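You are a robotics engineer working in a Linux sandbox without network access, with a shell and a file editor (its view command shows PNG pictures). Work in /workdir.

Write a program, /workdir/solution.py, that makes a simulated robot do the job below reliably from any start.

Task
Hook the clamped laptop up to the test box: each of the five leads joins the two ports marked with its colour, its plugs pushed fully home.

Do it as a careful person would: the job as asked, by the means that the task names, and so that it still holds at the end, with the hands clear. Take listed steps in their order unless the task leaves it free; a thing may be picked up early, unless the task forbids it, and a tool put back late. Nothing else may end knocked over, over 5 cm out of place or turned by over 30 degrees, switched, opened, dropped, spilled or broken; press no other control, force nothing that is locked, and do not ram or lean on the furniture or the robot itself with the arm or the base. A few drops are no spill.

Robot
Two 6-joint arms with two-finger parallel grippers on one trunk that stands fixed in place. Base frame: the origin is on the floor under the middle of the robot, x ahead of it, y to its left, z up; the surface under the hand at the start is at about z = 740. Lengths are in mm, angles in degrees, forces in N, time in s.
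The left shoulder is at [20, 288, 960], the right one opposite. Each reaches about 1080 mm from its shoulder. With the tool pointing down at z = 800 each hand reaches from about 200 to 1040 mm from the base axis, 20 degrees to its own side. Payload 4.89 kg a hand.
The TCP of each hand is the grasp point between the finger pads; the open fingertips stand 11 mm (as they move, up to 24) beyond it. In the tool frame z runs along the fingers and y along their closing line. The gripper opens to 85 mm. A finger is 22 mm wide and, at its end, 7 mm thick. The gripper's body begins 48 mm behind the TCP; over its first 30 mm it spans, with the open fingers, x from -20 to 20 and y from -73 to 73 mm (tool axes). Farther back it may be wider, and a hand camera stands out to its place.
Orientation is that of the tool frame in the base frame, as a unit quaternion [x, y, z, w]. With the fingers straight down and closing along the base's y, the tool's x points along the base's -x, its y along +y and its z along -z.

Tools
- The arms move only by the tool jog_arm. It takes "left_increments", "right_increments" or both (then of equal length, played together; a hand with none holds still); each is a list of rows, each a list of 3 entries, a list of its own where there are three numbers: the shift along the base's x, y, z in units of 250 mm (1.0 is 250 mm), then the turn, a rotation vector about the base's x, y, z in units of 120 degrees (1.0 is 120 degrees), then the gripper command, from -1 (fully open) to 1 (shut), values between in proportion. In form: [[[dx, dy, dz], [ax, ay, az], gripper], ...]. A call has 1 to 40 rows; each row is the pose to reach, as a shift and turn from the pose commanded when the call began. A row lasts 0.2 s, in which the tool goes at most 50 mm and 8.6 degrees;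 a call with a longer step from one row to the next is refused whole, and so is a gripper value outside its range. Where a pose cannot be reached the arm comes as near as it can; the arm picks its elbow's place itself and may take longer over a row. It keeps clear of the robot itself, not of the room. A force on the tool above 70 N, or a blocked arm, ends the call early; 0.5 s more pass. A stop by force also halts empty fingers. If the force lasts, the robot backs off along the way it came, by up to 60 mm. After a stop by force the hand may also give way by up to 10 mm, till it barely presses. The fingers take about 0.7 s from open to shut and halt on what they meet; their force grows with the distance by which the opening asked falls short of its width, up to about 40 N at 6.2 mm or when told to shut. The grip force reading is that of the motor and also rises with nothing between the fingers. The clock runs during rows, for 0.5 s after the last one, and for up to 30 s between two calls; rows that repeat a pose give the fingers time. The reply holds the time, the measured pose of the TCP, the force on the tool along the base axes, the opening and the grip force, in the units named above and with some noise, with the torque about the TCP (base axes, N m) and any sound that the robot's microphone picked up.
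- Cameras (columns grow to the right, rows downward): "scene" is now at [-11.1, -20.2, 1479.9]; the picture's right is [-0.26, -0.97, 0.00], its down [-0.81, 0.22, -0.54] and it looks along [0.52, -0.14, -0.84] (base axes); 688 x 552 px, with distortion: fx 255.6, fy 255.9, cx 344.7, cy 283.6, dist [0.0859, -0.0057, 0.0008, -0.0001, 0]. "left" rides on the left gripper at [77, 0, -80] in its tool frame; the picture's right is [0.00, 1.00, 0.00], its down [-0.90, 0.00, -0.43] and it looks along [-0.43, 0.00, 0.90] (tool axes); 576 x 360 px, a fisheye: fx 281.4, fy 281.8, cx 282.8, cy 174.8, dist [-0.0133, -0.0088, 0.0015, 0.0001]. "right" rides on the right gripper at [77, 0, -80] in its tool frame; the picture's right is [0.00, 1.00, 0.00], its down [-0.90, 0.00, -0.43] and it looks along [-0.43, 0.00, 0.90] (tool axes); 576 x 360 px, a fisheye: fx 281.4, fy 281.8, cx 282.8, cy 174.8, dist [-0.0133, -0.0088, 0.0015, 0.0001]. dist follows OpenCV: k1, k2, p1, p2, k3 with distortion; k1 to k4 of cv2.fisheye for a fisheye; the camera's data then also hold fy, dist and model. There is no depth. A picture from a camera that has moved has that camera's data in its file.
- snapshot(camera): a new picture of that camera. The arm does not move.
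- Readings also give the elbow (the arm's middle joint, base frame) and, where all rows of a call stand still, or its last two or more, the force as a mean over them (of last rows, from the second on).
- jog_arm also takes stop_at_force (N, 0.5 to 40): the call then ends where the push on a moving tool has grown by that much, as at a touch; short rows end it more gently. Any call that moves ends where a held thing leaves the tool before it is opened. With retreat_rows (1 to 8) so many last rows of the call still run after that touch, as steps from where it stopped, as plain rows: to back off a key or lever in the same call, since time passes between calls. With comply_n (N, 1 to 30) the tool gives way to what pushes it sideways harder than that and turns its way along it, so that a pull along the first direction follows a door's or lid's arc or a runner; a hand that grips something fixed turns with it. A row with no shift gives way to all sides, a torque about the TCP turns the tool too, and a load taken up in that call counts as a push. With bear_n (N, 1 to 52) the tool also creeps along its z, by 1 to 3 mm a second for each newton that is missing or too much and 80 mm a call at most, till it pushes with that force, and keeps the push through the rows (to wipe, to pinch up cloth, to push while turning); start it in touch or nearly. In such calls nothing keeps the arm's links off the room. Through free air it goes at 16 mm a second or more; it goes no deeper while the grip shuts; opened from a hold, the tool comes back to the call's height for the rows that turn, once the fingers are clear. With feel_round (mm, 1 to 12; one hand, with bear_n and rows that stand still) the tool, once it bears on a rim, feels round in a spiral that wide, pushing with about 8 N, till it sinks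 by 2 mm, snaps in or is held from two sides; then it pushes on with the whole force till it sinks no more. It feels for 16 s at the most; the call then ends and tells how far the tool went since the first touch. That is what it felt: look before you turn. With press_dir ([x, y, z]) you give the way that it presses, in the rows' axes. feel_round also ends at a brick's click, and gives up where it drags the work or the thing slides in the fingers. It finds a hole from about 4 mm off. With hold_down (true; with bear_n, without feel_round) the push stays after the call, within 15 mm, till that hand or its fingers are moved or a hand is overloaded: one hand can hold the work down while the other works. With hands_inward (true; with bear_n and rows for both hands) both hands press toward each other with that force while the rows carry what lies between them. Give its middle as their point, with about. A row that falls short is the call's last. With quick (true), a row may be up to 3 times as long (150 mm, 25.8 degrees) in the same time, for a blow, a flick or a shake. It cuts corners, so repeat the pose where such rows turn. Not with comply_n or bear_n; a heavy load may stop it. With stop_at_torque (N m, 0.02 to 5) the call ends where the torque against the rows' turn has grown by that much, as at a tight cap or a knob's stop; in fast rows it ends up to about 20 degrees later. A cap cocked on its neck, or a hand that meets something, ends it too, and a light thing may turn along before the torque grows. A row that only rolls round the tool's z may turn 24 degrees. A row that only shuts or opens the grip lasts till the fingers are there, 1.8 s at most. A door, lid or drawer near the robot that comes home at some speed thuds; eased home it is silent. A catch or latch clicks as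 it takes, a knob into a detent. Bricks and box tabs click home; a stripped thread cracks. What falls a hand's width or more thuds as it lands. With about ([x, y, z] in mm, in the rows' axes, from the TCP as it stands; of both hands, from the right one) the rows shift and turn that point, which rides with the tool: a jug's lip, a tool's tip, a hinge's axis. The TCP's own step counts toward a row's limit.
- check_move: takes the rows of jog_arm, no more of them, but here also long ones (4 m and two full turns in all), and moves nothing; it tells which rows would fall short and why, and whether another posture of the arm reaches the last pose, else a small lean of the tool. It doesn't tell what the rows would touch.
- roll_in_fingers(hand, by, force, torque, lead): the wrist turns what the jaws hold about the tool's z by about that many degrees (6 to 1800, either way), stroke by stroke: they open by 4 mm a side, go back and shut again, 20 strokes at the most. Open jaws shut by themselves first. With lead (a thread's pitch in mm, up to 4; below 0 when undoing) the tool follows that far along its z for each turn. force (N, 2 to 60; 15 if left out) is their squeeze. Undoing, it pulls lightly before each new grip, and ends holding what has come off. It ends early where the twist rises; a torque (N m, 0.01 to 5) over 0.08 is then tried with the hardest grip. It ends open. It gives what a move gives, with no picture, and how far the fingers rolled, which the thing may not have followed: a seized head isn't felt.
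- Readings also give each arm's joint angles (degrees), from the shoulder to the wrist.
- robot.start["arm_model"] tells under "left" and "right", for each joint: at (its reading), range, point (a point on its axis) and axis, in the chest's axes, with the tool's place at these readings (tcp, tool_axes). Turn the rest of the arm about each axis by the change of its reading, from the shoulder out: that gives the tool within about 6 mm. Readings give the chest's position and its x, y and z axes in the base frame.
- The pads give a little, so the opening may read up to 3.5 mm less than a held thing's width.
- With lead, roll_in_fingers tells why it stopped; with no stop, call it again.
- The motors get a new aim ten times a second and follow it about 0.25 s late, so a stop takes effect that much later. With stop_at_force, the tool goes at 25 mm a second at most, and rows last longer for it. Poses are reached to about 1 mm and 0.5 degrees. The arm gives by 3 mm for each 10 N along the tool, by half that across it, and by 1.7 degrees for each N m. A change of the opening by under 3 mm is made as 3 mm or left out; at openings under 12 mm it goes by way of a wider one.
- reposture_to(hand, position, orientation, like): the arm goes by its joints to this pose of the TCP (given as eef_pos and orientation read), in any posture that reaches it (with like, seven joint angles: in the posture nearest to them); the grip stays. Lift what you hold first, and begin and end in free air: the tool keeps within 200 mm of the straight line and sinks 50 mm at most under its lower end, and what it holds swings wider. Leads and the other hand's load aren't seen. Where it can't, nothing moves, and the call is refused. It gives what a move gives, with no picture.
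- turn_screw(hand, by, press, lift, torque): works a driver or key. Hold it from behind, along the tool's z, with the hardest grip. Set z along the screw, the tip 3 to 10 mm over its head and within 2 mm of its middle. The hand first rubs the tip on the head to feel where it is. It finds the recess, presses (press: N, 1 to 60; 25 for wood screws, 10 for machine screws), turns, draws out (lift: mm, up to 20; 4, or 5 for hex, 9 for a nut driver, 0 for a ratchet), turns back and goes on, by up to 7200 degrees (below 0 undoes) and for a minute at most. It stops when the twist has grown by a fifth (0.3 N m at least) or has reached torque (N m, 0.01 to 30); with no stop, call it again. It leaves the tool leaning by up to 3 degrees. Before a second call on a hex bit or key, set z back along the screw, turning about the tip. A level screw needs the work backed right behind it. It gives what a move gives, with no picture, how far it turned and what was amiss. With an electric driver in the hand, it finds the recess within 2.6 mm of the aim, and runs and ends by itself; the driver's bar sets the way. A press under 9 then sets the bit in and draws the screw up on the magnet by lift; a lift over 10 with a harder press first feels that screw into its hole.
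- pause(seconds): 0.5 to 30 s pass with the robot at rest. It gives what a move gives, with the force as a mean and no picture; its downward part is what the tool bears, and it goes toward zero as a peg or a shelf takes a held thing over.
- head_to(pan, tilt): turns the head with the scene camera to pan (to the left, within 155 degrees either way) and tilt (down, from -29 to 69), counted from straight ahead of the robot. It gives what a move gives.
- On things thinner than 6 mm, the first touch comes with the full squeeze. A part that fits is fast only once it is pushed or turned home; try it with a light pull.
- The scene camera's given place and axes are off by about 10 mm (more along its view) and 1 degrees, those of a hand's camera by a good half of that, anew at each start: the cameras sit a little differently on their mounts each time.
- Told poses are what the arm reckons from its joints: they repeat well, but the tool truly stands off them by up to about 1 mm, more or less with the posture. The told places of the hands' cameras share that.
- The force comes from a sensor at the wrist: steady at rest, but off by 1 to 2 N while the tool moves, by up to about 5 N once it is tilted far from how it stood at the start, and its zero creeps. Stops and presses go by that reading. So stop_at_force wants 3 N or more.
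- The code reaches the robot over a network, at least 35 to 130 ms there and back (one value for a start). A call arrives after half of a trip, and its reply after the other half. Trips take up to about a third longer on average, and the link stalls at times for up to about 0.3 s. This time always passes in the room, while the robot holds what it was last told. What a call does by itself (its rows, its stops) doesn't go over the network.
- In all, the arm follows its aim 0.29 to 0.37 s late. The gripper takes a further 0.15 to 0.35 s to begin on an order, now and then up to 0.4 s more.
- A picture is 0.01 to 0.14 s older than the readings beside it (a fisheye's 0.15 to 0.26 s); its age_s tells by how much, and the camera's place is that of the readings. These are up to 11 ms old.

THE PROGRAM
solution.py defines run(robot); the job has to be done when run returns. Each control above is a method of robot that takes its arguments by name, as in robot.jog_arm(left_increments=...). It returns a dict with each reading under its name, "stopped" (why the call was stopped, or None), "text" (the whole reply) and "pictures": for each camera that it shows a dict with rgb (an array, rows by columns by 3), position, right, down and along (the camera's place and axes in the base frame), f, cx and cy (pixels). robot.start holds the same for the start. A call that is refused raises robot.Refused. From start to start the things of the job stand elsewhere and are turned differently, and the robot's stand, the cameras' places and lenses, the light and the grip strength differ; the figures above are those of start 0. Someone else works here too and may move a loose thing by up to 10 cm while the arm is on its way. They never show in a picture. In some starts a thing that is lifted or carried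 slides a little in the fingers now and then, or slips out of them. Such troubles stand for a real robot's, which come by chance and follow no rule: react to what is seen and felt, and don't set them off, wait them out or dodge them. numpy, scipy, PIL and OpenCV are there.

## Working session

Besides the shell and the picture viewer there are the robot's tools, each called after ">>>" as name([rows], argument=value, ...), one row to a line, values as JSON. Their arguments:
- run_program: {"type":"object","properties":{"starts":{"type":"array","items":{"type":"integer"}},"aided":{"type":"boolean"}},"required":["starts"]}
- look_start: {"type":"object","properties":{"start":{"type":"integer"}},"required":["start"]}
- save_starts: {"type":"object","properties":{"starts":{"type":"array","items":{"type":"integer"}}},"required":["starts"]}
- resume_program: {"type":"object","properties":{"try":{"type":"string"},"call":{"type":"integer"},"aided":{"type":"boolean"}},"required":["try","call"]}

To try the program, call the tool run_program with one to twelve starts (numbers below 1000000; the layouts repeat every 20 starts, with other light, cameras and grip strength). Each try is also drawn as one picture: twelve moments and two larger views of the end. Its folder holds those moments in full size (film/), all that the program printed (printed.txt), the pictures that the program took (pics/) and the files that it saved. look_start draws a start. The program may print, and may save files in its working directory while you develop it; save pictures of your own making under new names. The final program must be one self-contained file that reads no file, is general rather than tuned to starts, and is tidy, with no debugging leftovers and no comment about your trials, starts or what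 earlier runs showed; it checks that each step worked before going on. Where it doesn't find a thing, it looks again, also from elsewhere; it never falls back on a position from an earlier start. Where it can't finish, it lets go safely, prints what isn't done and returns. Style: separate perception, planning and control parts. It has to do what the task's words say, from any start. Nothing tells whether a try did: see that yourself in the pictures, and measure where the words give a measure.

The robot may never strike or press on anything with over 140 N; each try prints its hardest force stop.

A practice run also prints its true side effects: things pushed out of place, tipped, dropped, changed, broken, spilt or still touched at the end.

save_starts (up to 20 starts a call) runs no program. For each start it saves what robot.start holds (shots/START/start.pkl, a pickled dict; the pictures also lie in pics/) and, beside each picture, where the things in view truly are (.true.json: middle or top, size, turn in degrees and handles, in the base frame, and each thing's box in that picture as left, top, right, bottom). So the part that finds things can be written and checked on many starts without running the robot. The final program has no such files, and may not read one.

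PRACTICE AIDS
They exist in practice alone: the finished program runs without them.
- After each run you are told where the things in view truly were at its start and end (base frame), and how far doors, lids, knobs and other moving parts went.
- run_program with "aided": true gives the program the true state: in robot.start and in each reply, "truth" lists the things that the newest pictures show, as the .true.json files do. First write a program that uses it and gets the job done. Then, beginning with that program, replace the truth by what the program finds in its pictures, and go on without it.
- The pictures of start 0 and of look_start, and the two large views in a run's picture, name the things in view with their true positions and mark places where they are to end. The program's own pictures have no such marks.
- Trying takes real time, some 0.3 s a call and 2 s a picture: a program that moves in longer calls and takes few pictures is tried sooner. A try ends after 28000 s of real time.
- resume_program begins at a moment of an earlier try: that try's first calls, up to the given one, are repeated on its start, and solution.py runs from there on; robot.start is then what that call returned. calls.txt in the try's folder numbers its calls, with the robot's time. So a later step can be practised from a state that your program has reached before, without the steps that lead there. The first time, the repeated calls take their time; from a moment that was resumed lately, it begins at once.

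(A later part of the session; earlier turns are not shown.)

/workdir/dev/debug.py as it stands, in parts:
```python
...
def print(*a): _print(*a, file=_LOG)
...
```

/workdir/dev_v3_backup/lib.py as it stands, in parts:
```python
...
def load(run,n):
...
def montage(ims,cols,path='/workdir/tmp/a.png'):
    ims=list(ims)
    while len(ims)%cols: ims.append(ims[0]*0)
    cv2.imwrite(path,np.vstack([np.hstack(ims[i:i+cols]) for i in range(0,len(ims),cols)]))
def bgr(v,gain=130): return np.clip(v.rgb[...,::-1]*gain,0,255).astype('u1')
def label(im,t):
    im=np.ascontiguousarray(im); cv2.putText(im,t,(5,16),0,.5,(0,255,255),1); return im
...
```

>>> resume_program(try="runs/013_start7", call=516, aided=true)

```text
start 7: the program ran to its end; ended at 1579 s after 756 calls; force stops 5, the hardest at 100 N; side effects: none; picture: runs/015_start7/film.png
truly, at the start (base frame, mm): black power lead middle [366.0, -394.0, 743.0]; black power plug middle [396.0, -240.0, 745.0], turned -7.0 degrees; black power plug middle [364.0, -234.0, 745.0], turned -6.0 degrees; yellow network lead middle [606.0, 178.0, 743.0]; yellow network plug middle [600.0, 13.0, 746.0], turned 149.0 degrees; yellow network plug middle [559.0, 38.0, 746.0], turned 149.0 degrees; blue video lead middle [470.0, -273.0, 743.0]; blue video plug middle [578.0, -155.0, 745.0], turned -34.0 degrees; blue video plug middle [538.0, -129.0, 745.0], turned -34.0 degrees; red data lead middle [463.0, 23.0, 744.0]; red data plug middle [380.0, -114.0, 744.0], turned 140.0 degrees; red data plug middle [343.0, -83.0, 744.0], turned 140.0 degrees; green sound lead middle [469.0, 80.0, 742.0]; green sound plug middle [482.0, -83.0, 745.0], turned 175.0 degrees; green sound plug middle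 [434.0, -79.0, 745.0], turned 176.0 degrees
truly, at the end (base frame, mm): black power lead middle [507.0, -26.0, 762.0]; black power plug middle [640.0, -180.0, 782.0], turned -90.0 degrees; black power plug middle [640.0, 151.0, 782.0], turned -89.0 degrees; yellow network lead middle [497.0, -26.0, 758.0]; yellow network plug middle [642.0, 113.0, 782.0], turned -89.0 degrees; yellow network plug middle [642.0, -139.0, 782.0], turned -92.0 degrees; blue video lead middle [518.0, -112.0, 758.0]; blue video plug middle [639.0, -299.0, 782.0], turned -91.0 degrees; blue video plug middle [639.0, 75.0, 782.0], turned -90.0 degrees; red data lead middle [468.0, -167.0, 754.0]; red data plug middle [487.0, -256.0, 749.0], turned 157.0 degrees; red data plug middle [639.0, -220.0, 782.0], turned -90.0 degrees; green sound lead middle [517.0, 76.0, 749.0]; green sound plug middle [482.0, -82.0, 745.0], turned 175.0 degrees; green sound plug middle [643.0, -1.0, 782.0], turned -90.0 degrees
left: [[laptop, red], [box, green]] turns 23 tugs 2
```

```bash
cd /workdir && grep -v -E "ranks|^      #[0-9]+ to" runs/015_start7/log.txt | cut -c1-230 | head -150
```

```text
#0 choose 
   choose  -> Move(red [ 353.5 -121.   744. ][174.2  -0.1   0.5] laptop 62.52 True)
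   hand_for  -> right
   examine  -> [v1, Move(red [ 356.4 -119.2  744.1][172.9   0.   -0.2] laptop 62.52 True)]
   pick_grasp  -> Grasp([ 376.5 -121.7  764.7][ -7.1  13.  180. ] 30.00 15.50 1.71 None)
   fit_lying red -> Fit([ 357.  -120.2  748.7][174.    1.   61.8] 0.99)
   pinch  -> True
   take  -> [[-15.5   0.   24.5][180.  -13.1 180. ], 61.82]
#13 lay_aside right red [-15.5   0.   24.5][180.  -13.1 180. ] -50.00 -0.00
      check: right hand would fall short: row 1, 2, 3 (row 1: joint 6 at its end (1 is at the shoulder); short by 26.0 mm and 23.0 degrees; ano
      check: right hand would fall short: row 1, 2, 3 (row 1: joint 6 at its end (1 is at the shoulder); short by 26.0 mm and 23.0 degrees; ano
      check: right hand would fall short: row 1, 2, 3 (row 1: joint 6 at its end (1 is at the shoulder); short by 25.0 mm and 23.0 degrees; ano
      check: right hand would fall short: row 1, 2, 3 (row 1: joint 6 at its end (1 is at the shoulder); short by 11.0 mm and 18.0 degrees; ano
      check: right hand would fall short: row 1, 2, 3 (row 1: joint 6 at its end (1 is at the shoulder); short by 12.0 mm and 18.0 degrees; ano
      check: right hand would fall short: row 1, 2, 3 (row 1: joint 6 at its end (1 is at the shoulder); short by 11.0 mm and 18.0 degrees; ano
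      check: right hand would fall short: row 1, 2, 3 (row 1: joint 6 at its end (1 is at the shoulder); short by 12.0 mm and 18.0 degrees; ano
      check: right hand would fall short: row 1, 2, 3 (row 1: joint 6 at its end (1 is at the shoulder); short by 11.0 mm and 18.0 degrees; ano
      check: right hand would fall short: row 1, 2, 3 (row 1: joint 6 at its end (1 is at the shoulder); short by 12.0 mm and 18.0 degrees; ano
      check: right hand would fall short: row 1, 2, 3 (row 1: joint 6 at its end (1 is at the shoulder); short by 11.0 mm and 18.0 degrees; ano
      check: right hand would fall short: row 1, 2, 3 (row 1: joint 6 at its end (1 is at the shoulder); short by 12.0 mm and 18.0 degrees; ano
      check: right hand would fall short: row 1, 2, 3 (row 1: joint 6 at its end (1 is at the shoulder); short by 11.0 mm and 18.0 degrees; ano
      check: right hand would fall short: row 1, 2, 3 (row 1: joint 6 at its end (1 is at the shoulder); short by 11.0 mm and 18.0 degrees; ano
      check: right hand would fall short: row 1, 2, 3 (row 1: joint 6 at its end (1 is at the shoulder); short by 46.0 mm and 26.0 degrees; ano
      check: right hand would fall short: row 1, 2, 3 (row 1: joint 6 at its end (1 is at the shoulder); short by 46.0 mm and 26.0 degrees; ano
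      check: right hand would fall short: row 1, 2, 3 (row 1: joint 6 at its end (1 is at the shoulder); short by 44.0 mm and 26.0 degrees; ano
      check: right hand would fall short: row 1, 2, 3 (row 1: joint 6 at its end (1 is at the shoulder); short by 11.0 mm and 18.0 degrees; ano
      check: right hand would fall short: row 1, 2, 3 (row 1: joint 6 at its end (1 is at the shoulder); short by 11.0 mm and 18.0 degrees; ano
      check: right hand would fall short: row 1, 2, 3 (row 1: joint 6 at its end (1 is at the shoulder); short by 11.0 mm and 18.0 degrees; ano
      check: right hand would fall short: row 1, 2, 3 (row 1: joint 6 at its end (1 is at the shoulder); short by 11.0 mm and 18.0 degrees; ano
Trying again: there is no good spot to lay the red plug
#33 let_go right
#35 choose 
   choose  -> Move(red [ 354.  -122.9  743.9][175.1  -0.2   0.5] laptop 62.46 True)
   hand_for  -> right
   examine  -> [v4, Move(red [ 357.1 -121.   744.1][174.4  -0.1  -0.5] laptop 62.46 True)]
   pick_grasp  -> Grasp([ 377.3 -123.   764.7][ -5.6  13.  180. ] 30.00 15.50 1.71 None)
   fit_lying red -> Fit([ 357.6 -122.2  748.8][175.8   0.3  63.4] 0.99)
   pinch  -> True
   take  -> [[-15.6   0.   24. ][180.  -12.8 180. ], 63.37]
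#49 lay_aside right red [-15.6   0.   24. ][180.  -12.8 180. ] 50.00 -0.00
#50 set_down right [ 378.1 -109.   771.3][-14.    8.2 129.3] 20.00
#55 choose 
   choose  -> Move(red [ 356.8 -130.5  744. ][-179.9   -0.1    0.8] laptop 62.08 True)
   hand_for  -> left
   examine  -> [v7, Move(red [ 359.6 -131.3  744.1][-177.6    0.     0.6] laptop 62.08 True)]
   pick_grasp  -> Grasp([ 379.8 -130.5  764.7][  2.4  13.  180. ] 30.00 15.50 1.71 None)
   fit_lying red -> Fit([ 360.1 -129.9  748.9][-179.6    0.1   67.2] 0.98)
   pinch  -> True
   take  -> [[-15.6  -0.   23.8][180.  -13.2 180. ], 67.20]
#69 lay_aside left red [-15.6  -0.   23.8][180.  -13.2 180. ] -50.00 60.00
#70 set_down left [ 435.5 -210.1  771.3][  70.6    8.4 -129.2] 41.73
#75 choose 
      check: left hand would fall short: row 1 (row 1: joint 3 at its end (1 is at the shoulder); short by 54.0 mm and 0.0 degrees; another pos
      check: left hand would fall short: row 1 (row 1: joint 3 at its end (1 is at the shoulder); short by 54.0 mm and 0.0 degrees; another pos
      check: left hand would fall short: row 1 (row 1: joint 3 at its end (1 is at the shoulder); short by 54.0 mm and 0.0 degrees; another pos
      check: left hand would fall short: row 1 (row 1: joint 3 at its end (1 is at the shoulder); short by 54.0 mm and 0.0 degrees; another pos
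Trying again: the left hand cannot get to its viewpoint
#79 let_go left
#80 choose 
      check: left hand would fall short: row 1 (row 1: joint 3 at its end (1 is at the shoulder); short by 28.0 mm and 0.0 degrees; another pos
      check: left hand would fall short: row 1 (row 1: joint 3 at its end (1 is at the shoulder); short by 28.0 mm and 0.0 degrees; another pos
      check: left hand would fall short: row 1 (row 1: joint 3 at its end (1 is at the shoulder); short by 28.0 mm and 0.0 degrees; another pos
      check: left hand would fall short: row 1 (row 1: joint 3 at its end (1 is at the shoulder); short by 28.0 mm and 0.0 degrees; another pos
Trying again: the left hand cannot get to its viewpoint
#84 let_go left
#85 choose 
      check: left hand would fall short: row 1 (row 1: joint 3 at its end (1 is at the shoulder); short by 10.0 mm and 0.0 degrees; another pos
      check: left hand would fall short: row 1 (row 1: joint 3 at its end (1 is at the shoulder); short by 10.0 mm and 0.0 degrees; another pos
      check: left hand would fall short: row 1 (row 1: joint 3 at its end (1 is at the shoulder); short by 10.0 mm and 0.0 degrees; another pos
      check: left hand would fall short: row 1 (row 1: joint 3 at its end (1 is at the shoulder); short by 10.0 mm and 0.0 degrees; another pos
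Trying again: the left hand cannot get to its viewpoint
#89 let_go left
#91 inspect 
   seated_gap v9 yellow -> 0.17
   seated_gap v9 blue -> 0.72
   seated_gap v9 red -> 0.54
   seated_gap v9 black -> 0.39
   seated_gap v10 yellow -> 0.17
   seated_gap v10 blue -> -0.02
   seated_gap v10 black -> 0.16
   inspect  -> False
#98 choose 
   choose  -> Move(red [ 396.  -213.6  743.9][-144.2   -0.1    0. ] laptop 57.36 True)
   hand_for  -> left
   examine  -> [v12, Move(red [ 399.3 -210.5  743.8][-144.3   -0.5   -0.4] laptop 57.36 True)]
   pick_grasp  -> Grasp([ 415.9 -198.6  764.7][ 35.7  13.  180. ] 30.00 15.50 1.71 None)
   fit_lying red -> Fit([ 399.4 -210.5  743.6][-144.3    1.2    8.1] 0.76)
   pinch  -> True
   take  -> [[-14.9  -0.   25.7][180.  -12.5 180. ], 8.12]
#110 lay_aside left red [-14.9  -0.   25.7][180.  -12.5 180. ] 50.00 90.00
      check: left hand would fall short: row 3, 4, 5 (row 3: the arm would meet the other arm; short by 40.0 mm and 34.0 degrees; no clear post
      check: left hand would fall short: row 3, 4, 5 (row 3: the arm would meet the other arm; short by 36.0 mm and 32.0 degrees; no clear post
      check: left hand would fall short: row 3, 4, 5 (row 3: the arm would meet the other arm; short by 29.0 mm and 26.0 degrees; no clear post
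      check: left hand would fall short: row 3, 4, 5 (row 3: the arm would meet the other arm; short by 17.0 mm and 17.0 degrees; no clear post
#115 set_down left [ 463.7 -265.2  771.3][115.7   8.  129.3] 49.81
#120 choose 
      check: left hand would fall short: row 1 (row 1: the arm would meet the other arm; short by 107.0 mm and 0.0 degrees; another posture of 
      check: left hand would fall short: row 1 (row 1: the arm would meet the other arm; short by 107.0 mm and 0.0 degrees; another posture of 
      check: left hand would fall short: row 1 (row 1: the arm would meet the other arm; short by 107.0 mm and 0.0 degrees; another posture of 
      check: left hand would fall short: row 1, 2 (row 1: the arm would meet the other arm; short by 107.0 mm and 0.0 degrees; another posture 
Trying again: the left hand cannot get to its viewpoint
#124 let_go left
#125 choose 
      check: left hand would fall short: row 1 (row 1: the arm would meet the other arm; short by 108.0 mm and 0.0 degrees; another posture of 
      check: left hand would fall short: row 1 (row 1: the arm would meet the other arm; short by 108.0 mm and 0.0 degrees; another posture of 
      check: left hand would fall short: row 1 (row 1: the arm would meet the other arm; short by 108.0 mm and 0.0 degrees; another posture of 
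      check: left hand would fall short: row 1, 2 (row 1: the arm would meet the other arm; short by 108.0 mm and 0.0 degrees; another posture 
Trying again: the left hand cannot get to its viewpoint
#129 let_go left
#130 choose 
      check: left hand would fall short: row 1 (row 1: the arm would meet the other arm; short by 108.0 mm and 0.0 degrees; another posture of 
      check: left hand would fall short: row 1 (row 1: the arm would meet the other arm; short by 108.0 mm and 0.0 degrees; another posture of 
      check: left hand would fall short: row 1 (row 1: the arm would meet the other arm; short by 108.0 mm and 0.0 degrees; another posture of 
      check: left hand would fall short: row 1, 2 (row 1: the arm would meet the other arm; short by 108.0 mm and 0.0 degrees; another posture 
Trying again: the left hand cannot get to its viewpoint
#134 let_go left
#136 choose 
   choose  -> Move(red [ 477.1 -274.4  744. ][-113.3   -0.1    0. ] laptop 47.61 True)
      check: left hand would fall short: row 1 (row 1: the arm would meet the other arm; short by 108.0 mm and 0.0 degrees; another posture of 
   hand_for  -> right
Trying again: the right hand did not arrive: stopped in row 23 (right hand): the force on the tool passed its limit at 81 N (the readings are from after the stop) (hand on the other arm); the commanded pose is now the measured one
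#145 let_go right
#146 choose 
   choose  -> Move(red [ 477.  -274.1  743.9][-113.4   -0.1    0.1] laptop 47.62 True)
      check: left hand would fall short: row 1, 2 (row 1: the arm would meet the other arm; short by 105.0 mm and 0.0 degrees; another posture 
   hand_for  -> right
Trying again: the right hand did not arrive: stopped in row 22 (right hand): the force on the tool passed its limit at 80 N (the readings are from after the stop) (hand on the other arm); the commanded pose is now the measured one
#155 let_go right
#156 inspect 
   seated_gap v16 yellow -> -0.01
   seated_gap v16 blue -> 0.54
   seated_gap v16 red -> 0.32
   seated_gap v16 black -> 0.24
      check: left hand would fall short: row 1 (row 1: the arm would meet the other arm; short by 120.0 mm and 0.0 degrees; another posture of 
      check: left hand would fall short: row 1 (row 1: the arm would meet the other arm; short by 120.0 mm and 0.0 degrees; another posture of 
      check: left hand would fall short: row 1 (row 1: the arm would meet the other arm; short by 120.0 mm and 0.0 degrees; another posture of 
      check: left hand would fall short: row 1 (row 1: the arm would meet the other arm; short by 120.0 mm and 0.0 degrees; another posture of 
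Trying again: the left hand cannot get to its viewpoint
#164 let_go left
#166 choose 
   choose  -> Move(red [ 477.3 -274.6  744. ][-113.7   -0.1    0. ] laptop 47.58 True)
   hand_for  -> right
Trying again: the right hand did not arrive: stopped in row 20 (right hand): the force on the tool passed its limit at 81 N (the readings are from after the stop) (hand on the other arm); the commanded pose is now the measured one
#172 let_go right
#173 choose 
   choose  -> Move(red [ 477.5 -274.8  744. ][-111.2   -0.1   -0.5] laptop 47.63 True)
      check: right hand would fall short: row 4 (row 4: the arm would meet the other arm; short by 7.0 mm and 0.0 degrees; another posture of t
      check: left hand would fall short: row 1, 2 (row 1: the arm would meet the other arm; short by 124.0 mm and 0.0 degrees; another posture 
      check: right hand would fall short: row 4 (row 4: the arm would meet the other arm; short by 7.0 mm and 0.0 degrees; no clear posture rea
      check: left hand would fall short: row 1, 2 (row 1: the arm would meet the other arm; short by 126.0 mm and 0.0 degrees; another posture 
```

View /workdir/runs/015_start7/film.png

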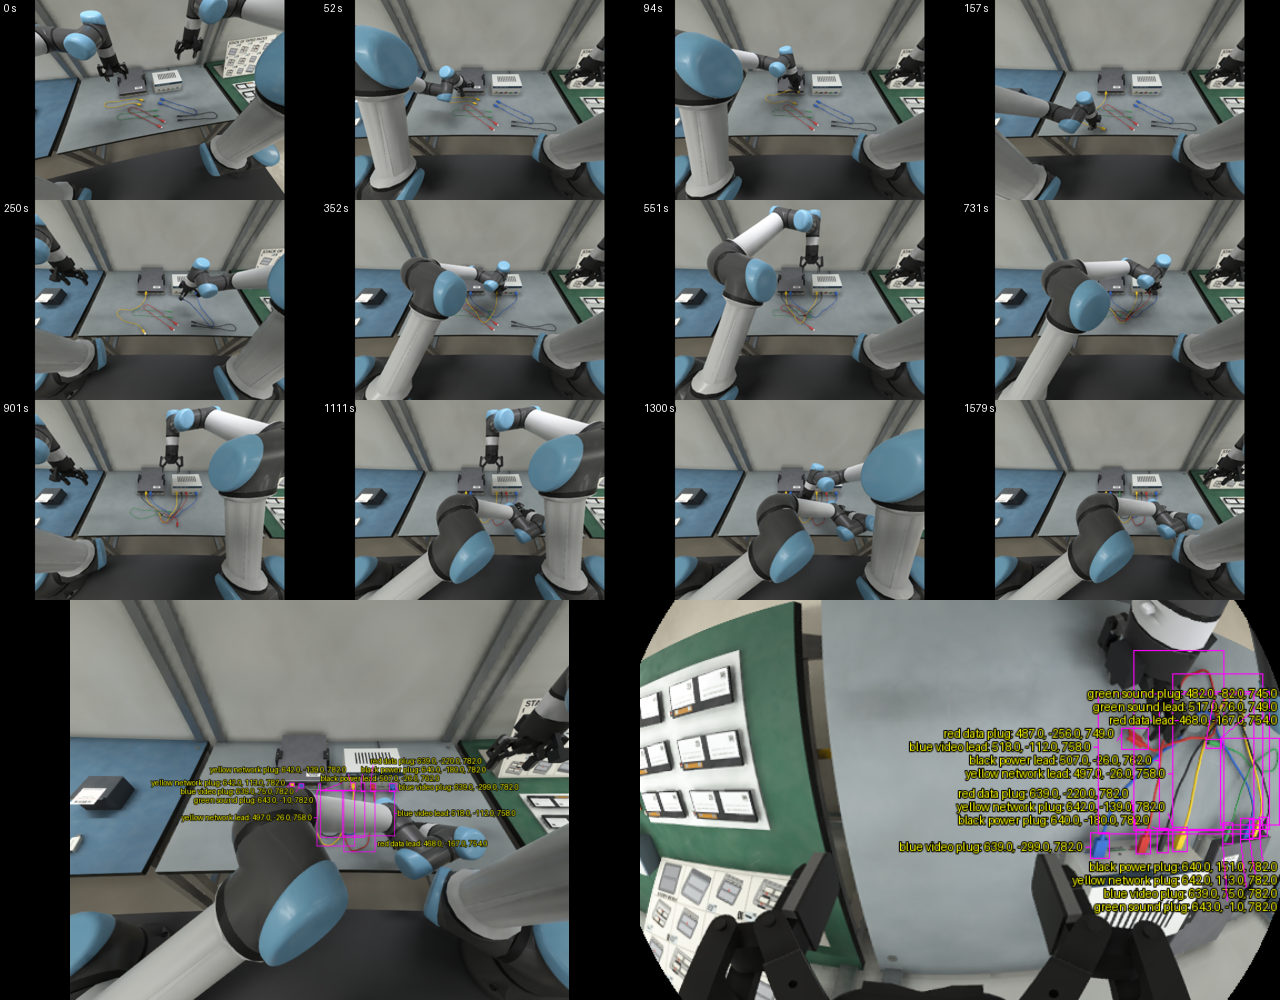

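```bash
cd /workdir && cat tmp/sv.py | head -30; python tmp/sv.py runs/015_start7 2 1.2 0 1 11 12 13 14
```

```text
# sv.py run cols scale [crop] idx...   idx may be run:idx
import sys; sys.path.insert(0,'/workdir/dev')
from lib import *
run,cols,sc=sys.argv[1],int(sys.argv[2]),float(sys.argv[3]); a=sys.argv[4:]
crop=a and a[0]=='crop'
if crop: a=a[1:]
ims=[]
for x in a:
    r,i=(x.split(':') if ':' in x else (run,x)); i=int(i)
    v=load(r,i if i>=0 else nviews(r)+i); im=bgr(v)[::-1,::-1]
    if crop: im=im[40:220,190:400]
    ims.append(label(cv2.resize(im,None,fx=sc,fy=sc,interpolation=cv2.INTER_CUBIC),f'{r}:{v.n} {v.tag} {v.side}'))
montage(ims,cols)
```

View /workdir/tmp/a.png

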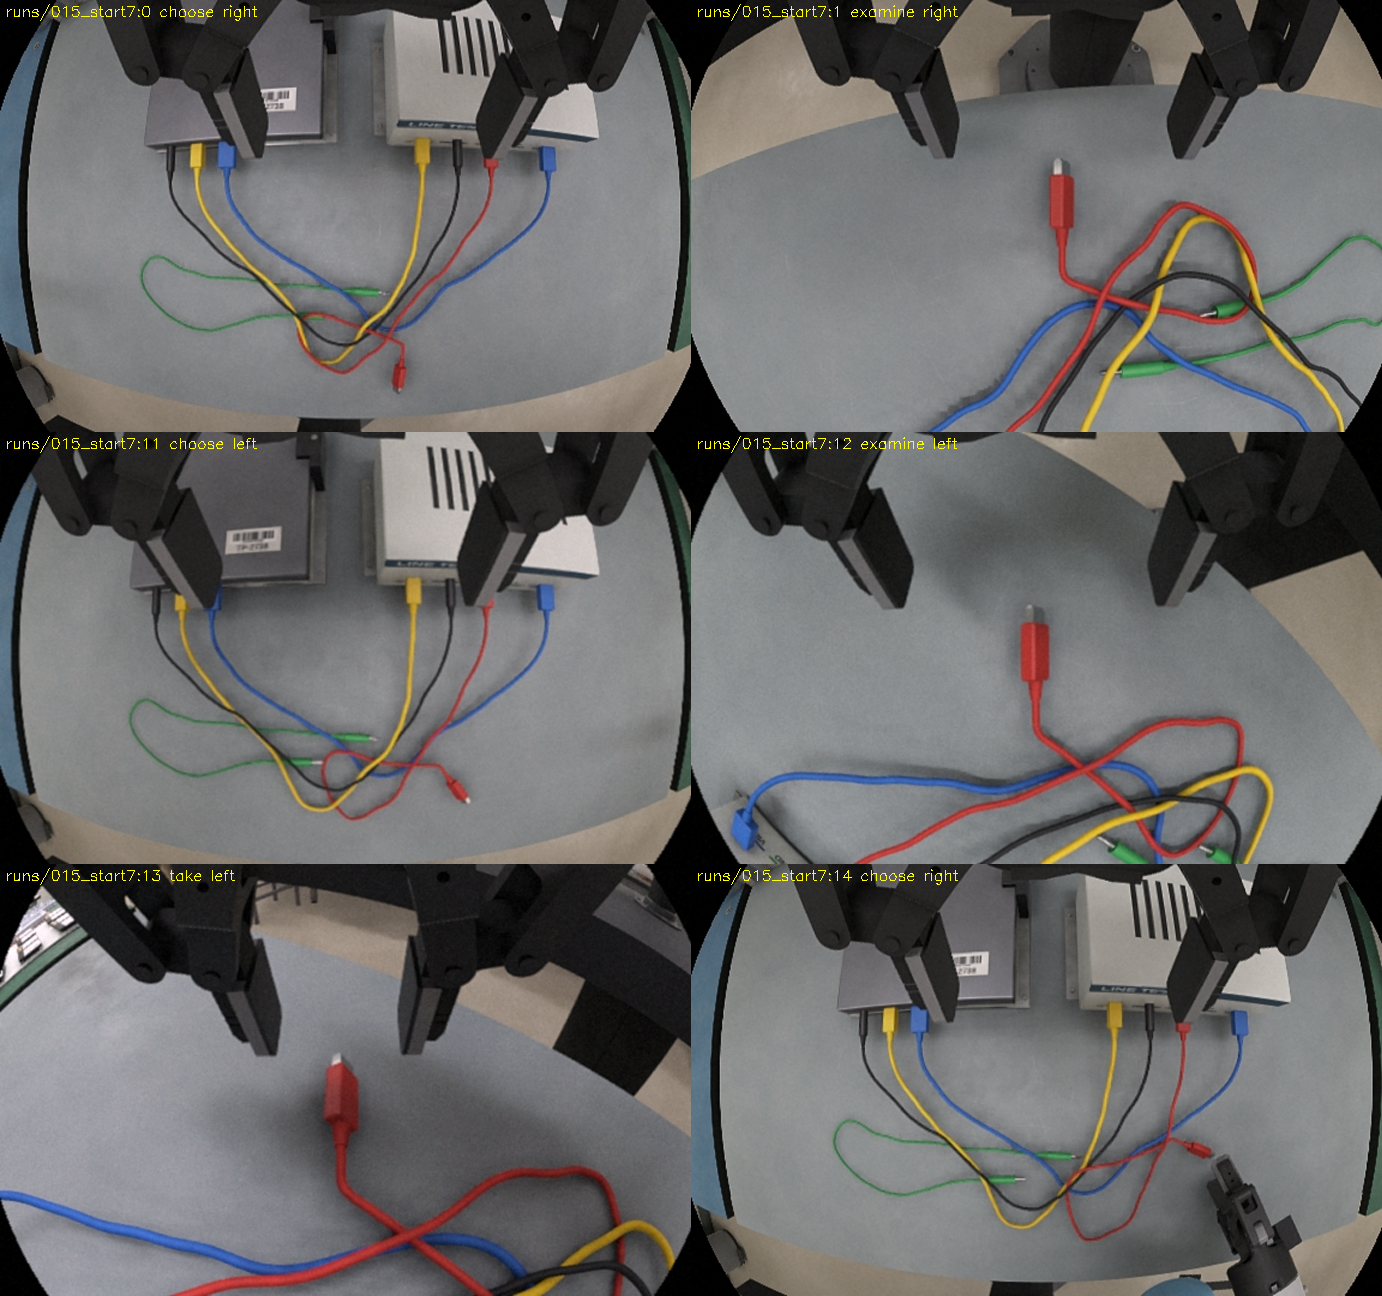

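```bash
cd /workdir && grep -E "choose  ->|pick_grasp|set_down|fit_lying|Trying|lay_aside|examine  ->" runs/013_start7/log.txt | cut -c1-170 | grep -n "" | grep -A4 "choose  -> Move(red" | head -60
```

```text
59:   choose  -> Move(red [337.9 -88.6 744. ][-131.1    0.1   -0. ] box 85.20 True)
60:   examine  -> [v66, Move(red [339.  -88.7 743.9][-129.4   -0.2   -0.1] box 85.20 True)]
61:   pick_grasp  -> Grasp([351.9 -73.  764.7][ 50.6  13.  180. ] 30.00 15.50 1.71 None)
62:   fit_lying red -> Fit([338.9 -88.7 744. ][-129.4    0.2   -1.3] 0.99)
63:   choose  -> Move(red [387.8 -55.1 744.1][169.4  -0.1  -0. ] laptop 71.41 True)
64:   examine  -> [v72, Move(red [392.  -44.1 743.9][157.4  -0.3  -0.2] laptop 71.41 True)]
65:   pick_grasp  -> Grasp([414.3 -51.2 766.8][-23.7  12.9 174.9] 20.60 18.00 249.98 None)
66:   fit_lying red -> Fit([391.7 -45.1 761.4][157.3  -5.1  59.2] 0.63)
67:Trying again: the fingers did not close on the red plug
68:   choose  -> Move(red [383.9 -46.2 744. ][162.3  -0.    0.3] laptop 72.32 True)
69:   examine  -> [v75, Move(red [389.8 -45.7 744. ][160.8   0.1  -1. ] laptop 72.32 True)]
70:   pick_grasp  -> Grasp([397.9 -52.7 766.2][ -19.2    0.  -170. ] 20.60 10.00 296.30 [-35.  -60.6   0. ])
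71:#447 set_down right [ 362.9 -113.3  766.2][ -19.4   -0.  -169.9] 20.00
72:   choose  -> Move(red [383.9 -52.3 744. ][166.   -0.    0.3] laptop 75.16 True)
73:   examine  -> [v77, Move(red [386.7 -52.2 744.1][166.6   0.1   0.2] laptop 75.16 True)]
74:   pick_grasp  -> Grasp([396.5 -54.5 763.5][-13.4   0.  180. ] 20.60 10.00 259.00 [-34.5 -28.9   0. ])
75:#468 set_down right [362.  -83.4 763.5][ -13.4    0.2 -179.9] 20.00
76:   choose  -> Move(red [352.4 -81.8 743.9][168.3  -0.1   0.6] laptop 63.18 True)
77:   examine  -> [v79, Move(red [357.1 -79.2 744.1][164.7  -0.1   1. ] laptop 63.18 True)]
78:   pick_grasp  -> Grasp([376.6 -84.6 764.7][-15.3  13.  180. ] 30.00 15.50 2.07 None)
79:   fit_lying red -> Fit([357.6 -81.  748.9][166.3   3.7  68.9] 0.99)
80:#487 lay_aside right red [-15.2   0.   24.4][180. -13. 180.] 50.00
--
82:   choose  -> Move(red [ 353.1 -125.7  744. ][178.5  -0.    0.5] laptop 62.57 True)
83:   examine  -> [v82, Move(red [ 355.8 -122.3  744. ][174.   -0.1  -0.5] laptop 62.57 True)]
84:   pick_grasp  -> Grasp([ 375.9 -124.4  764.7][ -6.  13. 180.] 30.00 15.50 1.71 None)
85:   fit_lying red -> Fit([ 356.3 -123.8  748.9][175.8   0.   65.3] 0.99)
86:#505 lay_aside right red [-15.8   0.   24. ][180.  -12.8 180. ] -50.00
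--
88:   choose  -> Move(red [ 352.7 -121.5  744. ][174.3  -0.    0.5] laptop 62.62 True)
89:   examine  -> [v85, Move(red [ 356.9 -119.2  744.1][172.8  -0.1   0.7] laptop 62.62 True)]
90:   pick_grasp  -> Grasp([ 377.  -121.7  764.7][ -7.2  13.  180. ] 30.00 15.50 1.71 None)
91:   fit_lying red -> Fit([ 357.4 -120.3  749.3][173.9   0.7  62.6] 0.99)
92:#525 lay_aside right red [-15.6   0.   24.1][180.  -13.1 180. ] 50.00
--
94:   choose  -> Move(red [ 349.3 -162.3  744. ][-179.2    0.     0.2] laptop 67.70 True)
95:   examine  -> [v90, Move(red [ 354.9 -163.8  744. ][-175.    -0.1    0.8] laptop 67.70 True)]
96:   pick_grasp  -> Grasp([ 375.1 -162.1  764.7][  5.  13. 180.] 30.00 15.50 1.71 None)
97:   fit_lying red -> Fit([ 355.4 -161.5  748.7][-178.1    0.4   73.1] 0.98)
98:#553 lay_aside left red [-15.7  -0.   24.8][180.  -12.7 180. ] -50.00
--
101:   choose  -> Move(red [ 351.4 -152.9  744. ][174.3  -0.1   0.5] laptop 62.80 True)
102:   examine  -> [v93, Move(red [ 355.9 -150.   744.1][172.8  -0.1  -0.7] laptop 62.80 True)]
103:   pick_grasp  -> Grasp([ 376.  -152.5  764.7][ -7.2  13.  180. ] 30.00 15.50 1.71 None)
104:   fit_lying red -> Fit([ 356.4 -151.9  749.1][175.1   0.9  68.8] 0.99)
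105:#578 lay_aside right red [-15.1   0.   23.7][180.  -12.7 180. ] 50.00
--
107:   choose  -> Move(red [ 353.7 -157.7  743.9][179.3  -0.1   0.5] laptop 71.05 True)
108:   examine  -> [v96, Move(red [ 357.6 -157.   750.3][178.8  -0.   96.8] laptop 71.05 True)]
109:   pick_grasp  -> Grasp([ 376.5 -157.4  764.7][ -1.2  13.  180. ] 30.00 15.50 1.71 None)
110:   fit_lying red -> Fit([ 357.5 -156.6  749.2][178.4  -1.   99.9] 0.78)
111:#599 lay_aside right red [-15.1  -0.   21.5][180.  -13.1 180. ] 50.00
--
135:   choose  -> Move(red [ 356.6 -165.   744. ][-175.3    0.1   -0.2] laptop 62.12 True)
136:   examine  -> [v123, Move(red [ 360.1 -162.   747.9][-174.6    0.    88.2] laptop 62.12 True)]
137:   pick_grasp  -> Grasp([ 387.8 -159.3  764.7][  5.4  13.  180. ] 30.00 24.00 40.24 None)
138:   fit_lying red -> Fit([ 360.  -159.9  748.5][-177.6    0.5   76.8] 0.99)
139:#769 lay_aside left red [-23.1  -0.   23. ][180.  -12.7 180. ] 50.00
--
141:   choose  -> Move(red [ 337.1 -194.1  744. ][-175.2    0.     0. ] laptop 72.90 True)
```

```bash
cd /workdir && grep -E "choose  ->|examine  ->|set_down|ranks v[0-9]+ red" runs/013_start7/log.txt | cut -c1-130 | head -48; python - <<'P'
import pickle,glob
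for f in sorted(glob.glob('runs/013_start7/v0[2-7]*.pkl')):
    d=pickle.load(open(f,'rb'))
    if d['tag']=='choose': print(f[-7:-4],end=' ')
P
```

```text
      ranks v16 red (369,-126,-131) 0.93=86 (332,-94,-132) 0.83=87
   choose  -> Move(yellow [594.8   3.7 746. ][-120.2    0.1   -0.3] laptop 58.01 True)
   examine  -> [v17, Move(yellow [593.1   2.9 745.9][-120.9   -0.4    0.2] laptop 58.01 True)]
      ranks v21 red (369,-126,-131) 0.90=86 (333,-94,-131) 0.84=87
   choose  -> Move(yellow [525.3  32.1 746. ][-86.1   0.1  -0.1] box 49.96 True)
   examine  -> [v22, Move(yellow [522.9  29.9 746.1][-89.9   0.3   1.5] box 49.96 True)]
#99 set_down left [345.4 164.6 763.5][ 81.    0.2 179.9] 20.00
      ranks v23 red (369,-126,-132) 0.90=86 (332,-95,-132) 0.86=87
   choose  -> Move(blue [ 586.1 -144.4  745. ][55.3  0.  -0.5] box 60.31 True)
   examine  -> [v24, Move(blue [ 586.7 -142.1  744.9][55.8 -0.4 -0. ] box 60.31 True)]
      ranks v28 red (370,-126,-131) 0.93=86 (333,-95,-131) 0.88=87
   choose  -> Move(blue [ 541.5 -122.6  745. ][59.   0.1 -0. ] laptop 40.99 True)
   examine  -> [v29, Move(blue [ 541.8 -122.5  744.8][59.3 -0.5  0.4] laptop 40.99 True)]
      ranks v33 red (370,-125,-131) 0.90=86 (332,-94,-133) 0.85=87
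   choose  -> Move(yellow [308.2  97.2 746.2][-137.3    0.1    0. ] box 69.00 True)
   examine  -> [v34, Move(yellow [308.4  99.1 745.9][-143.1   -0.3    0.1] box 69.00 True)]
      ranks v38 red (369,-126,-131) 0.90=86 (332,-94,-132) 0.85=87
   choose  -> Move(black [ 399.4 -226.7  745.2][70.9  0.   0. ] box 72.11 True)
   examine  -> [v39, Move(black [ 399.7 -226.4  745.1][70.8 -0.3  0.2] box 72.11 True)]
      ranks v43 red (370,-125,-131) 0.89=86 (332,-94,-131) 0.86=87
   choose  -> Move(black [ 367.  -217.4  745.3][72.6  0.  -0. ] laptop 51.26 True)
   examine  -> [v44, Move(black [ 366.1 -217.8  745.1][72.2 -0.1  0.2] laptop 51.26 True)]
#249 set_down right [ 361.1 -236.4  765.6][-107.8   12.7 -180. ] 20.00
      ranks v46 red (332,-94,-131) 0.89=87 (370,-125,-131) 0.87=86
   choose  -> Move(black [ 368.2 -215.2  745.3][72.7 -0.  -0. ] laptop 51.11 True)
   examine  -> [v47, Move(black [ 366.3 -216.2  745.1][73.2 -0.2  0.1] laptop 51.11 True)]
      ranks v51 red (332,-94,-132) 0.81=84 (397,-32,155) 0.61=112
   choose  -> Move(green [481.6 -94.6 744.5][-94.    0.   -0.1] laptop 80.40 True)
   examine  -> [v52, Move(green [481.2 -94.7 744.4][-94.9  -0.4  -0.1] laptop 80.40 True)]
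      ranks v53 red (333,-94,-131) 0.90=84 (398,-27,150) 0.65=105
   choose  -> Move(green [432.8 -91.3 744.5][-98.7   0.2   0. ] box 81.88 True)
   examine  -> [v54, Move(green [432.6 -90.8 744.4][-100.5   -0.3   -0.1] box 81.88 True)]
      ranks v55 red (332,-94,-132) 0.87=85 (383,-26,155) 0.74=92
   choose  -> Move(green [480.5 -95.6 744.5][-94.8   0.1  -0.1] laptop 80.51 True)
   examine  -> [v56, Move(green [480.6 -94.5 744.4][-94.6  -0.1  -0.1] laptop 80.51 True)]
      ranks v57 red (332,-94,-131) 0.89=85 (383,-29,159) 0.81=92
   choose  -> Move(green [432.8 -90.9 744.5][-100.8    0.    -0. ] box 81.92 True)
   examine  -> [v58, Move(green [432.5 -91.1 744.4][-102.1   -0.3   -0.1] box 81.92 True)]
#344 set_down left [456.4  46.9 763.7][  86.8    0.1 -179.9] 20.00
      ranks v59 red (382,-49,173) 0.89=91 (338,-89,-131) 0.87=85
   choose  -> Move(green [453.1 -25.1 744.5][-99.8   0.1  -0. ] box 81.27 True)
   examine  -> [v60, Move(green [452.6 -24.7 744.5][-98.4  -0.2  -0. ] box 81.27 True)]
      ranks v61 red (382,-50,174) 0.90=92 (338,-89,-131) 0.89=85
   choose  -> Move(green [453.1 -25.7 744.5][-97.5  -0.1  -0. ] box 81.34 True)
   examine  -> [v62, Move(green [452.7 -25.4 744.4][-97.7  -0.2  -0. ] box 81.34 True)]
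      ranks v65 red (383,-50,174) 0.95=91 (338,-89,-131) 0.87=85
   choose  -> Move(red [337.9 -88.6 744. ][-131.1    0.1   -0. ] box 85.20 True)
   examine  -> [v66, Move(red [339.  -88.7 743.9][-129.4   -0.2   -0.1] box 85.20 True)]
021 023 028 033 038 043 046 051 053 055 057 059 061 065 070 071 074 076 078 
```

```bash
cd /workdir && python tmp/sv.py runs/013_start7 3 0.85 16 38 46 48 49 51 65 71 78
```

```text
(no output)
```

View /workdir/tmp/a.png

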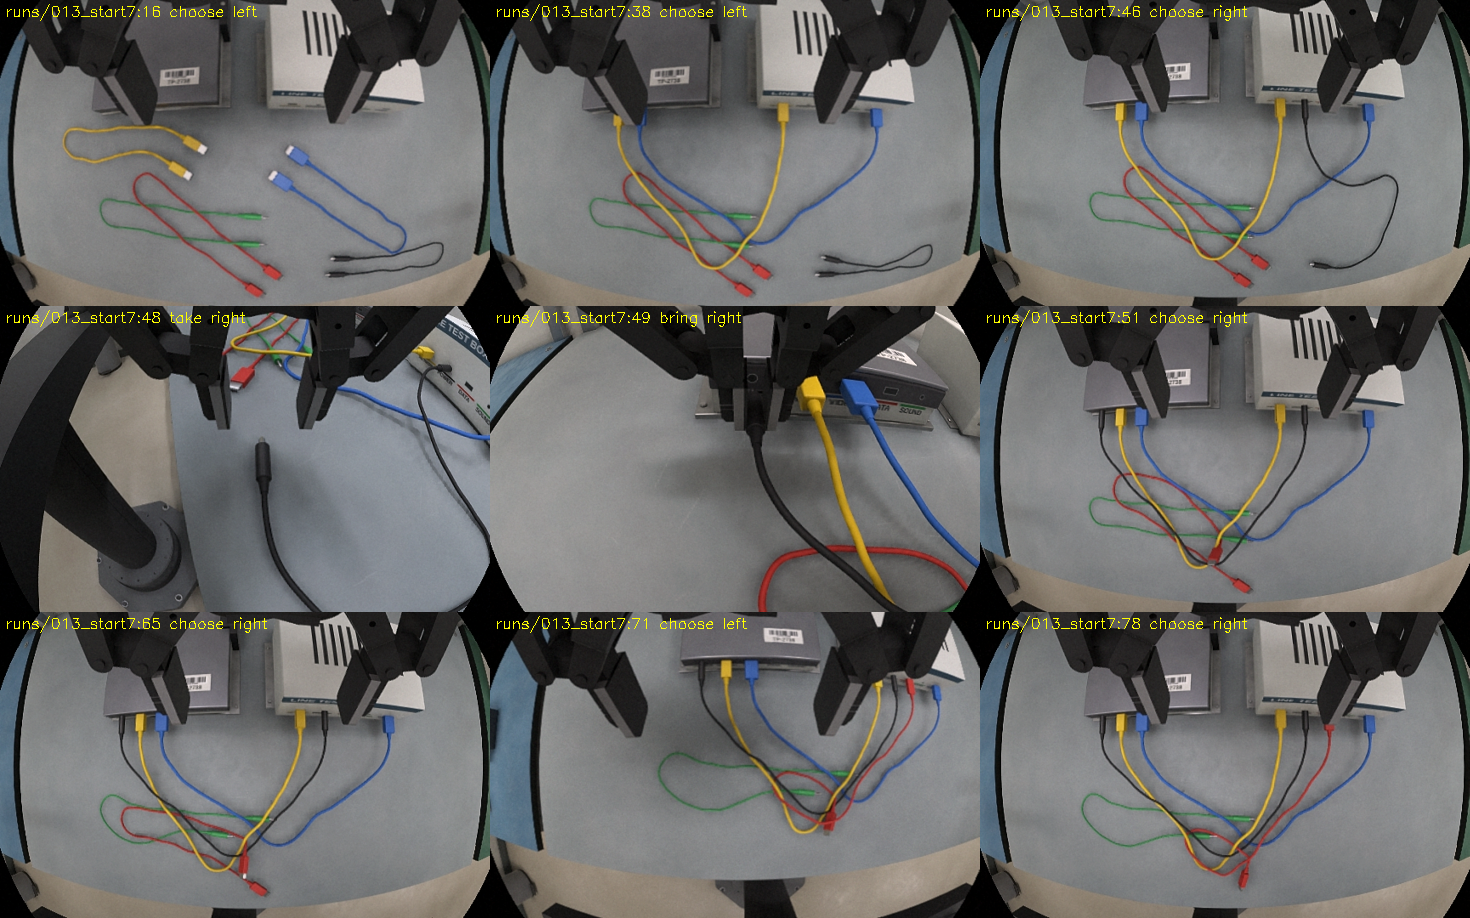

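```bash
cd /workdir && grep -E "examine  ->|fit_lying" runs/015_start7/log.txt | cut -c1-150 | tail -8; ls runs/015_start7/v*.pkl | wc -l; python - <<'P'
import sys; sys.path.insert(0,'/workdir/dev')
from lib import *
ims=[]
for i in (14,15,17):
    v=load('runs/015_start7',i); im=bgr(v)[::-1,::-1]
    ims.append(label(cv2.resize(im[180:330,330:480],None,fx=3,fy=3,interpolation=cv2.INTER_CUBIC),f'{i} {v.tag}'))
montage(ims,3)
P
```

```text
   fit_lying red -> Fit([ 399.4 -210.5  743.6][-144.3    1.2    8.1] 0.76)
   examine  -> [v25, Move(green [481.2 -94.5 744.4][-94.3  -0.2   0.1] laptop 75.54 True)]
   examine  -> [v27, Move(green [452.9 -28.  744.5][-88.   0.   0.] box 81.43 True)]
   examine  -> [v29, Move(green [541.8 -63.1 744.4][-82.    0.    0.1] laptop 65.23 True)]
   fit_lying green -> Fit([542.  -62.9 745. ][-81.8   2.8   2.7] 0.91)
   examine  -> [v34, Move(green [481.1 -94.8 744.4][-94.7  -0.2   0.1] box 51.20 True)]
   examine  -> [v42, Move(green [481.2 -94.8 744.4][-94.8  -0.2   0.1] box 50.92 True)]
   examine  -> [v44, Move(red [ 477.4 -272.7  743.9][-112.9    0.     0.1] laptop 47.64 True)]
46
```

View /workdir/tmp/a.png

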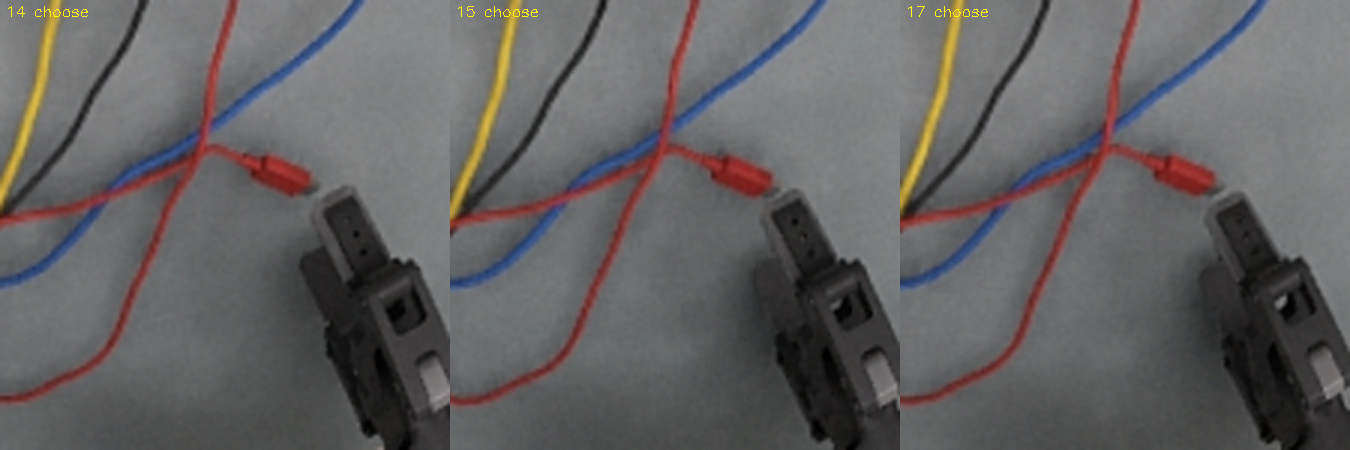

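```bash
cd /workdir && sed -n 95,276p dev/p0_head.py
```

```text
def box_corners(xs, ys, zs):
    return np.array(list(product(xs, ys, zs)), float)


class Pose:
    """A frame: its origin p and its axes as the columns of R."""

    def __init__(self, p=(0.0, 0.0, 0.0), R=np.eye(3)):
        self.p, self.R = np.array(p, float), np.array(R, float)

    def __matmul__(self, other):
        return Pose(self.apply(other.p), self.R @ other.R)

    def apply(self, points):
        return np.asarray(points, float) @ self.R.T + self.p

    def local(self, points):
        return (np.asarray(points, float) - self.p) @ self.R

    def inverse(self):
        return Pose(-self.p @ self.R, self.R.T)

    def shifted(self, vector):
        return Pose(self.p + vector, self.R)

    def nudged(self, step):
        """This frame after a shift and a turn, both in its own axes."""
        return self @ Pose(step[:3], from_rotvec(step[3:]))

    def offset_to(self, other):
        """The step for which nudged() gives the other frame."""
        return np.r_[self.local(other.p), to_rotvec(self.R.T @ other.R)]

    @property
    def heading(self):
        return np.degrees(np.arctan2(self.R[1, 0], self.R[0, 0]))

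    def levelled(self, z):
        """The level frame with the same heading at the height z."""
        return Pose([*self.p[:2], z], turn("z", self.heading))

    def unrolled(self):
        """The frame with the same x axis whose y axis is level."""
        return Pose(self.p, turn("zy", self.heading, -np.degrees(np.arcsin(self.R[2, 0]))))


@dataclass(frozen=True)
class Lead:
    """A kind of lead. A plug's frame sits on the front of its body, x toward the tip.

    sunk is how far that frame lies behind the device's face when the plug is home.
    """
    name: str
    rgb: tuple
    is_round: bool
    length: float
    width: float
    height: float
    tip_length: float
    hole: tuple
    cable: float
    relief: tuple
    sunk: float = 0.0


LEADS = (
    Lead("yellow", (0.90, 0.72, 0.10), False, 27.6, 15.0, 12.4, 13.0, (12.9, 9.2), 5.4, (8.7, 6.0)),
    Lead("blue", (0.13, 0.33, 0.78), False, 29.8, 20.0, 10.5, 9.0, (15.2, 5.7), 5.0, (8.5, 5.9)),
    Lead("red", (0.78, 0.15, 0.15), False, 29.6, 16.0, 8.5, 9.0, (13.2, 5.7), 4.2, (7.8, 5.2)),
    Lead("green", (0.15, 0.60, 0.25), True, 28.0, 9.4, 9.4, 14.0, (4.7, 4.7), 3.6, (7.8, 4.3), 0.55),
    Lead("black", (0.10, 0.10, 0.10), True, 29.8, 10.9, 10.9, 9.5, (6.7, 6.7), 4.0, (8.1, 5.1), 0.55),
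)
BLACK = LEADS[-1]


@dataclass(frozen=True)
class Device:
    """The laptop or the box. Its frame sits on the middle port, x into the device.

    The looks are rectangles (y from, y to, other axis from, to, grey) painted in turn:
    top_look along x on its top, front_look by height over the table on its front.
    """
    name: str
    width: float
    depth: float
    height: float
    pitch: float
    bar_height: float
    top_look: tuple
    front_look: tuple


LAPTOP = Device(
    "laptop", 212.0, 320.0, 58.0, 38.0, 29.0,
    top_look=((-140, 140, -18, 250, 0.5), (-106, 106, 0, 250, 0.45), (-106, 106, -18, -2, 0.22),
              (-82, -20, 27, 54, 0.95), (92, 122, 135, 190, 0.2), (-122, -92, 135, 190, 0.2)),
    front_look=((-102, 102, 14, 40, 1.0), (-102, 102, 33, 40, 0.45)))
BOX = Device(
    "box", 226.0, 150.0, 107.0, 40.0, 31.0,
    top_look=((-140, 140, -36, 175, 0.55), (-113, 113, 0, 150, 1.0), (-113, 113, -18, 0, 0.25))
    + tuple((y - 2.5, y + 2.5, 50, 120, 0.2) for y in range(-73, 68, 14)),
    front_look=((-108, 108, 14, 52, 1.0),)
    + tuple((y - 4, y + 4, 39, 45, 0.2) for y in range(-80, 81, 40)))
DEVICES = (LAPTOP, BOX)
PORTS = tuple(product(DEVICES, LEADS))


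def port_offsets(device):
    """The five ports in the device's frame, from left to right."""
    return np.array([[0.0, (2 - i) * device.pitch, 0.0] for i in range(5)])


def finger_reach(opening):
    """How far the fingertips stand beyond the TCP."""
    return np.interp(opening, [0, 20, 36, 50, 65, 85], [24.0, 23.8, 22.6, 20.8, 17.6, 11.0])


def hand_boxes(opening):
    """Boxes (x range, y range, z range) in the tool frame that enclose the hand."""
    half, tip = opening / 2, finger_reach(opening)
    knuckle = 64.0 + 9.0 * opening / FULL_OPENING
    elbow = min(half + 32.0, knuckle)
    finger = [((-11, 11), (half, half + PAD_THICKNESS), (tip - 38, tip)),
              ((-11, 11), (half + PAD_THICKNESS, half + 13), (tip - 40, tip - 8)),
              ((-15, 15), (half * 0.7, half + 17), (tip - 52, tip - 36)),
              ((-18, 18), (half * 0.5, elbow), (-45, tip - 44)),
              ((-20, 20), (0, (elbow + knuckle) / 2 + 3), (-60, -45)),
              ((-20, 20), (0, knuckle), (-100, -60))]
    mirrored = [(xs, (-ys[1], -ys[0]), zs) for xs, ys, zs in finger]
    body = [((-40, 40), (-40, 40), (-200, -98)), ((-58, -30), (-19, 19), (-123, -82)),
            ((62, 100), (-16, 16), (-118, -82))]
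    return finger + mirrored + body


@lru_cache(maxsize=None)
def hand_points(opening):
    """Points along the edges of the hand's boxes, in the tool frame."""
    points = []
    for ranges in hand_boxes(opening):
        for axis, (low, high) in enumerate(ranges):
            steps = list(ranges)
            steps[axis] = np.linspace(low, high, 2 + int((high - low) / 12))
            points.append(box_corners(*steps))
    return np.vstack(points)


@dataclass
class Block:
    """An obstacle: a box given by its ranges along a frame's axes."""
    frame: Pose
    ranges: tuple

    def distance(self, points):
        """Of each point from the box; below zero inside it."""
        low, high = np.array(self.ranges, float).T
        beyond = np.abs(self.frame.local(points) - (low + high) / 2) - (high - low) / 2
        return np.linalg.norm(np.maximum(beyond, 0), axis=-1) + np.minimum(beyond.max(-1), 0)

    def hides(self, eye, points, margin=1.5):
        """Whether the box lies on the line of sight from the eye to each point."""
        low, high = np.array(self.ranges, float).T
        start = self.frame.local(eye)
        run = self.frame.local(points) - start + 1e-9
        first, second = (low - margin - start) / run, (high + margin - start) / run
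        enter, leave = np.minimum(first, second).max(-1), np.maximum(first, second).min(-1)
        return (enter < leave) & (enter < 1) & (leave > 0)


def device_blocks(device, frame):
    """The device's case, its foot plate and the clamps or screws at its sides."""
    half, floor = device.width / 2, -PORT_HEIGHT
    return [Block(frame, ((0, device.depth), (-half, half), (floor, floor + device.height))),
            Block(frame, ((0, device.depth), (-half - 15, half + 15), (floor, floor + 5))),
            Block(frame, ((120, device.depth), (-half - 20, half + 20), (floor, floor + 75)))]


def seated_block(lead, port):
    """A plug in its port, with the stiff first stretch of its cable."""
    half = np.array([lead.width, lead.height]) / 2
    return Block(port, ((-lead.length - 25, 0), (-half[0], half[0]), (-half[1] - 2, half[1])))
```

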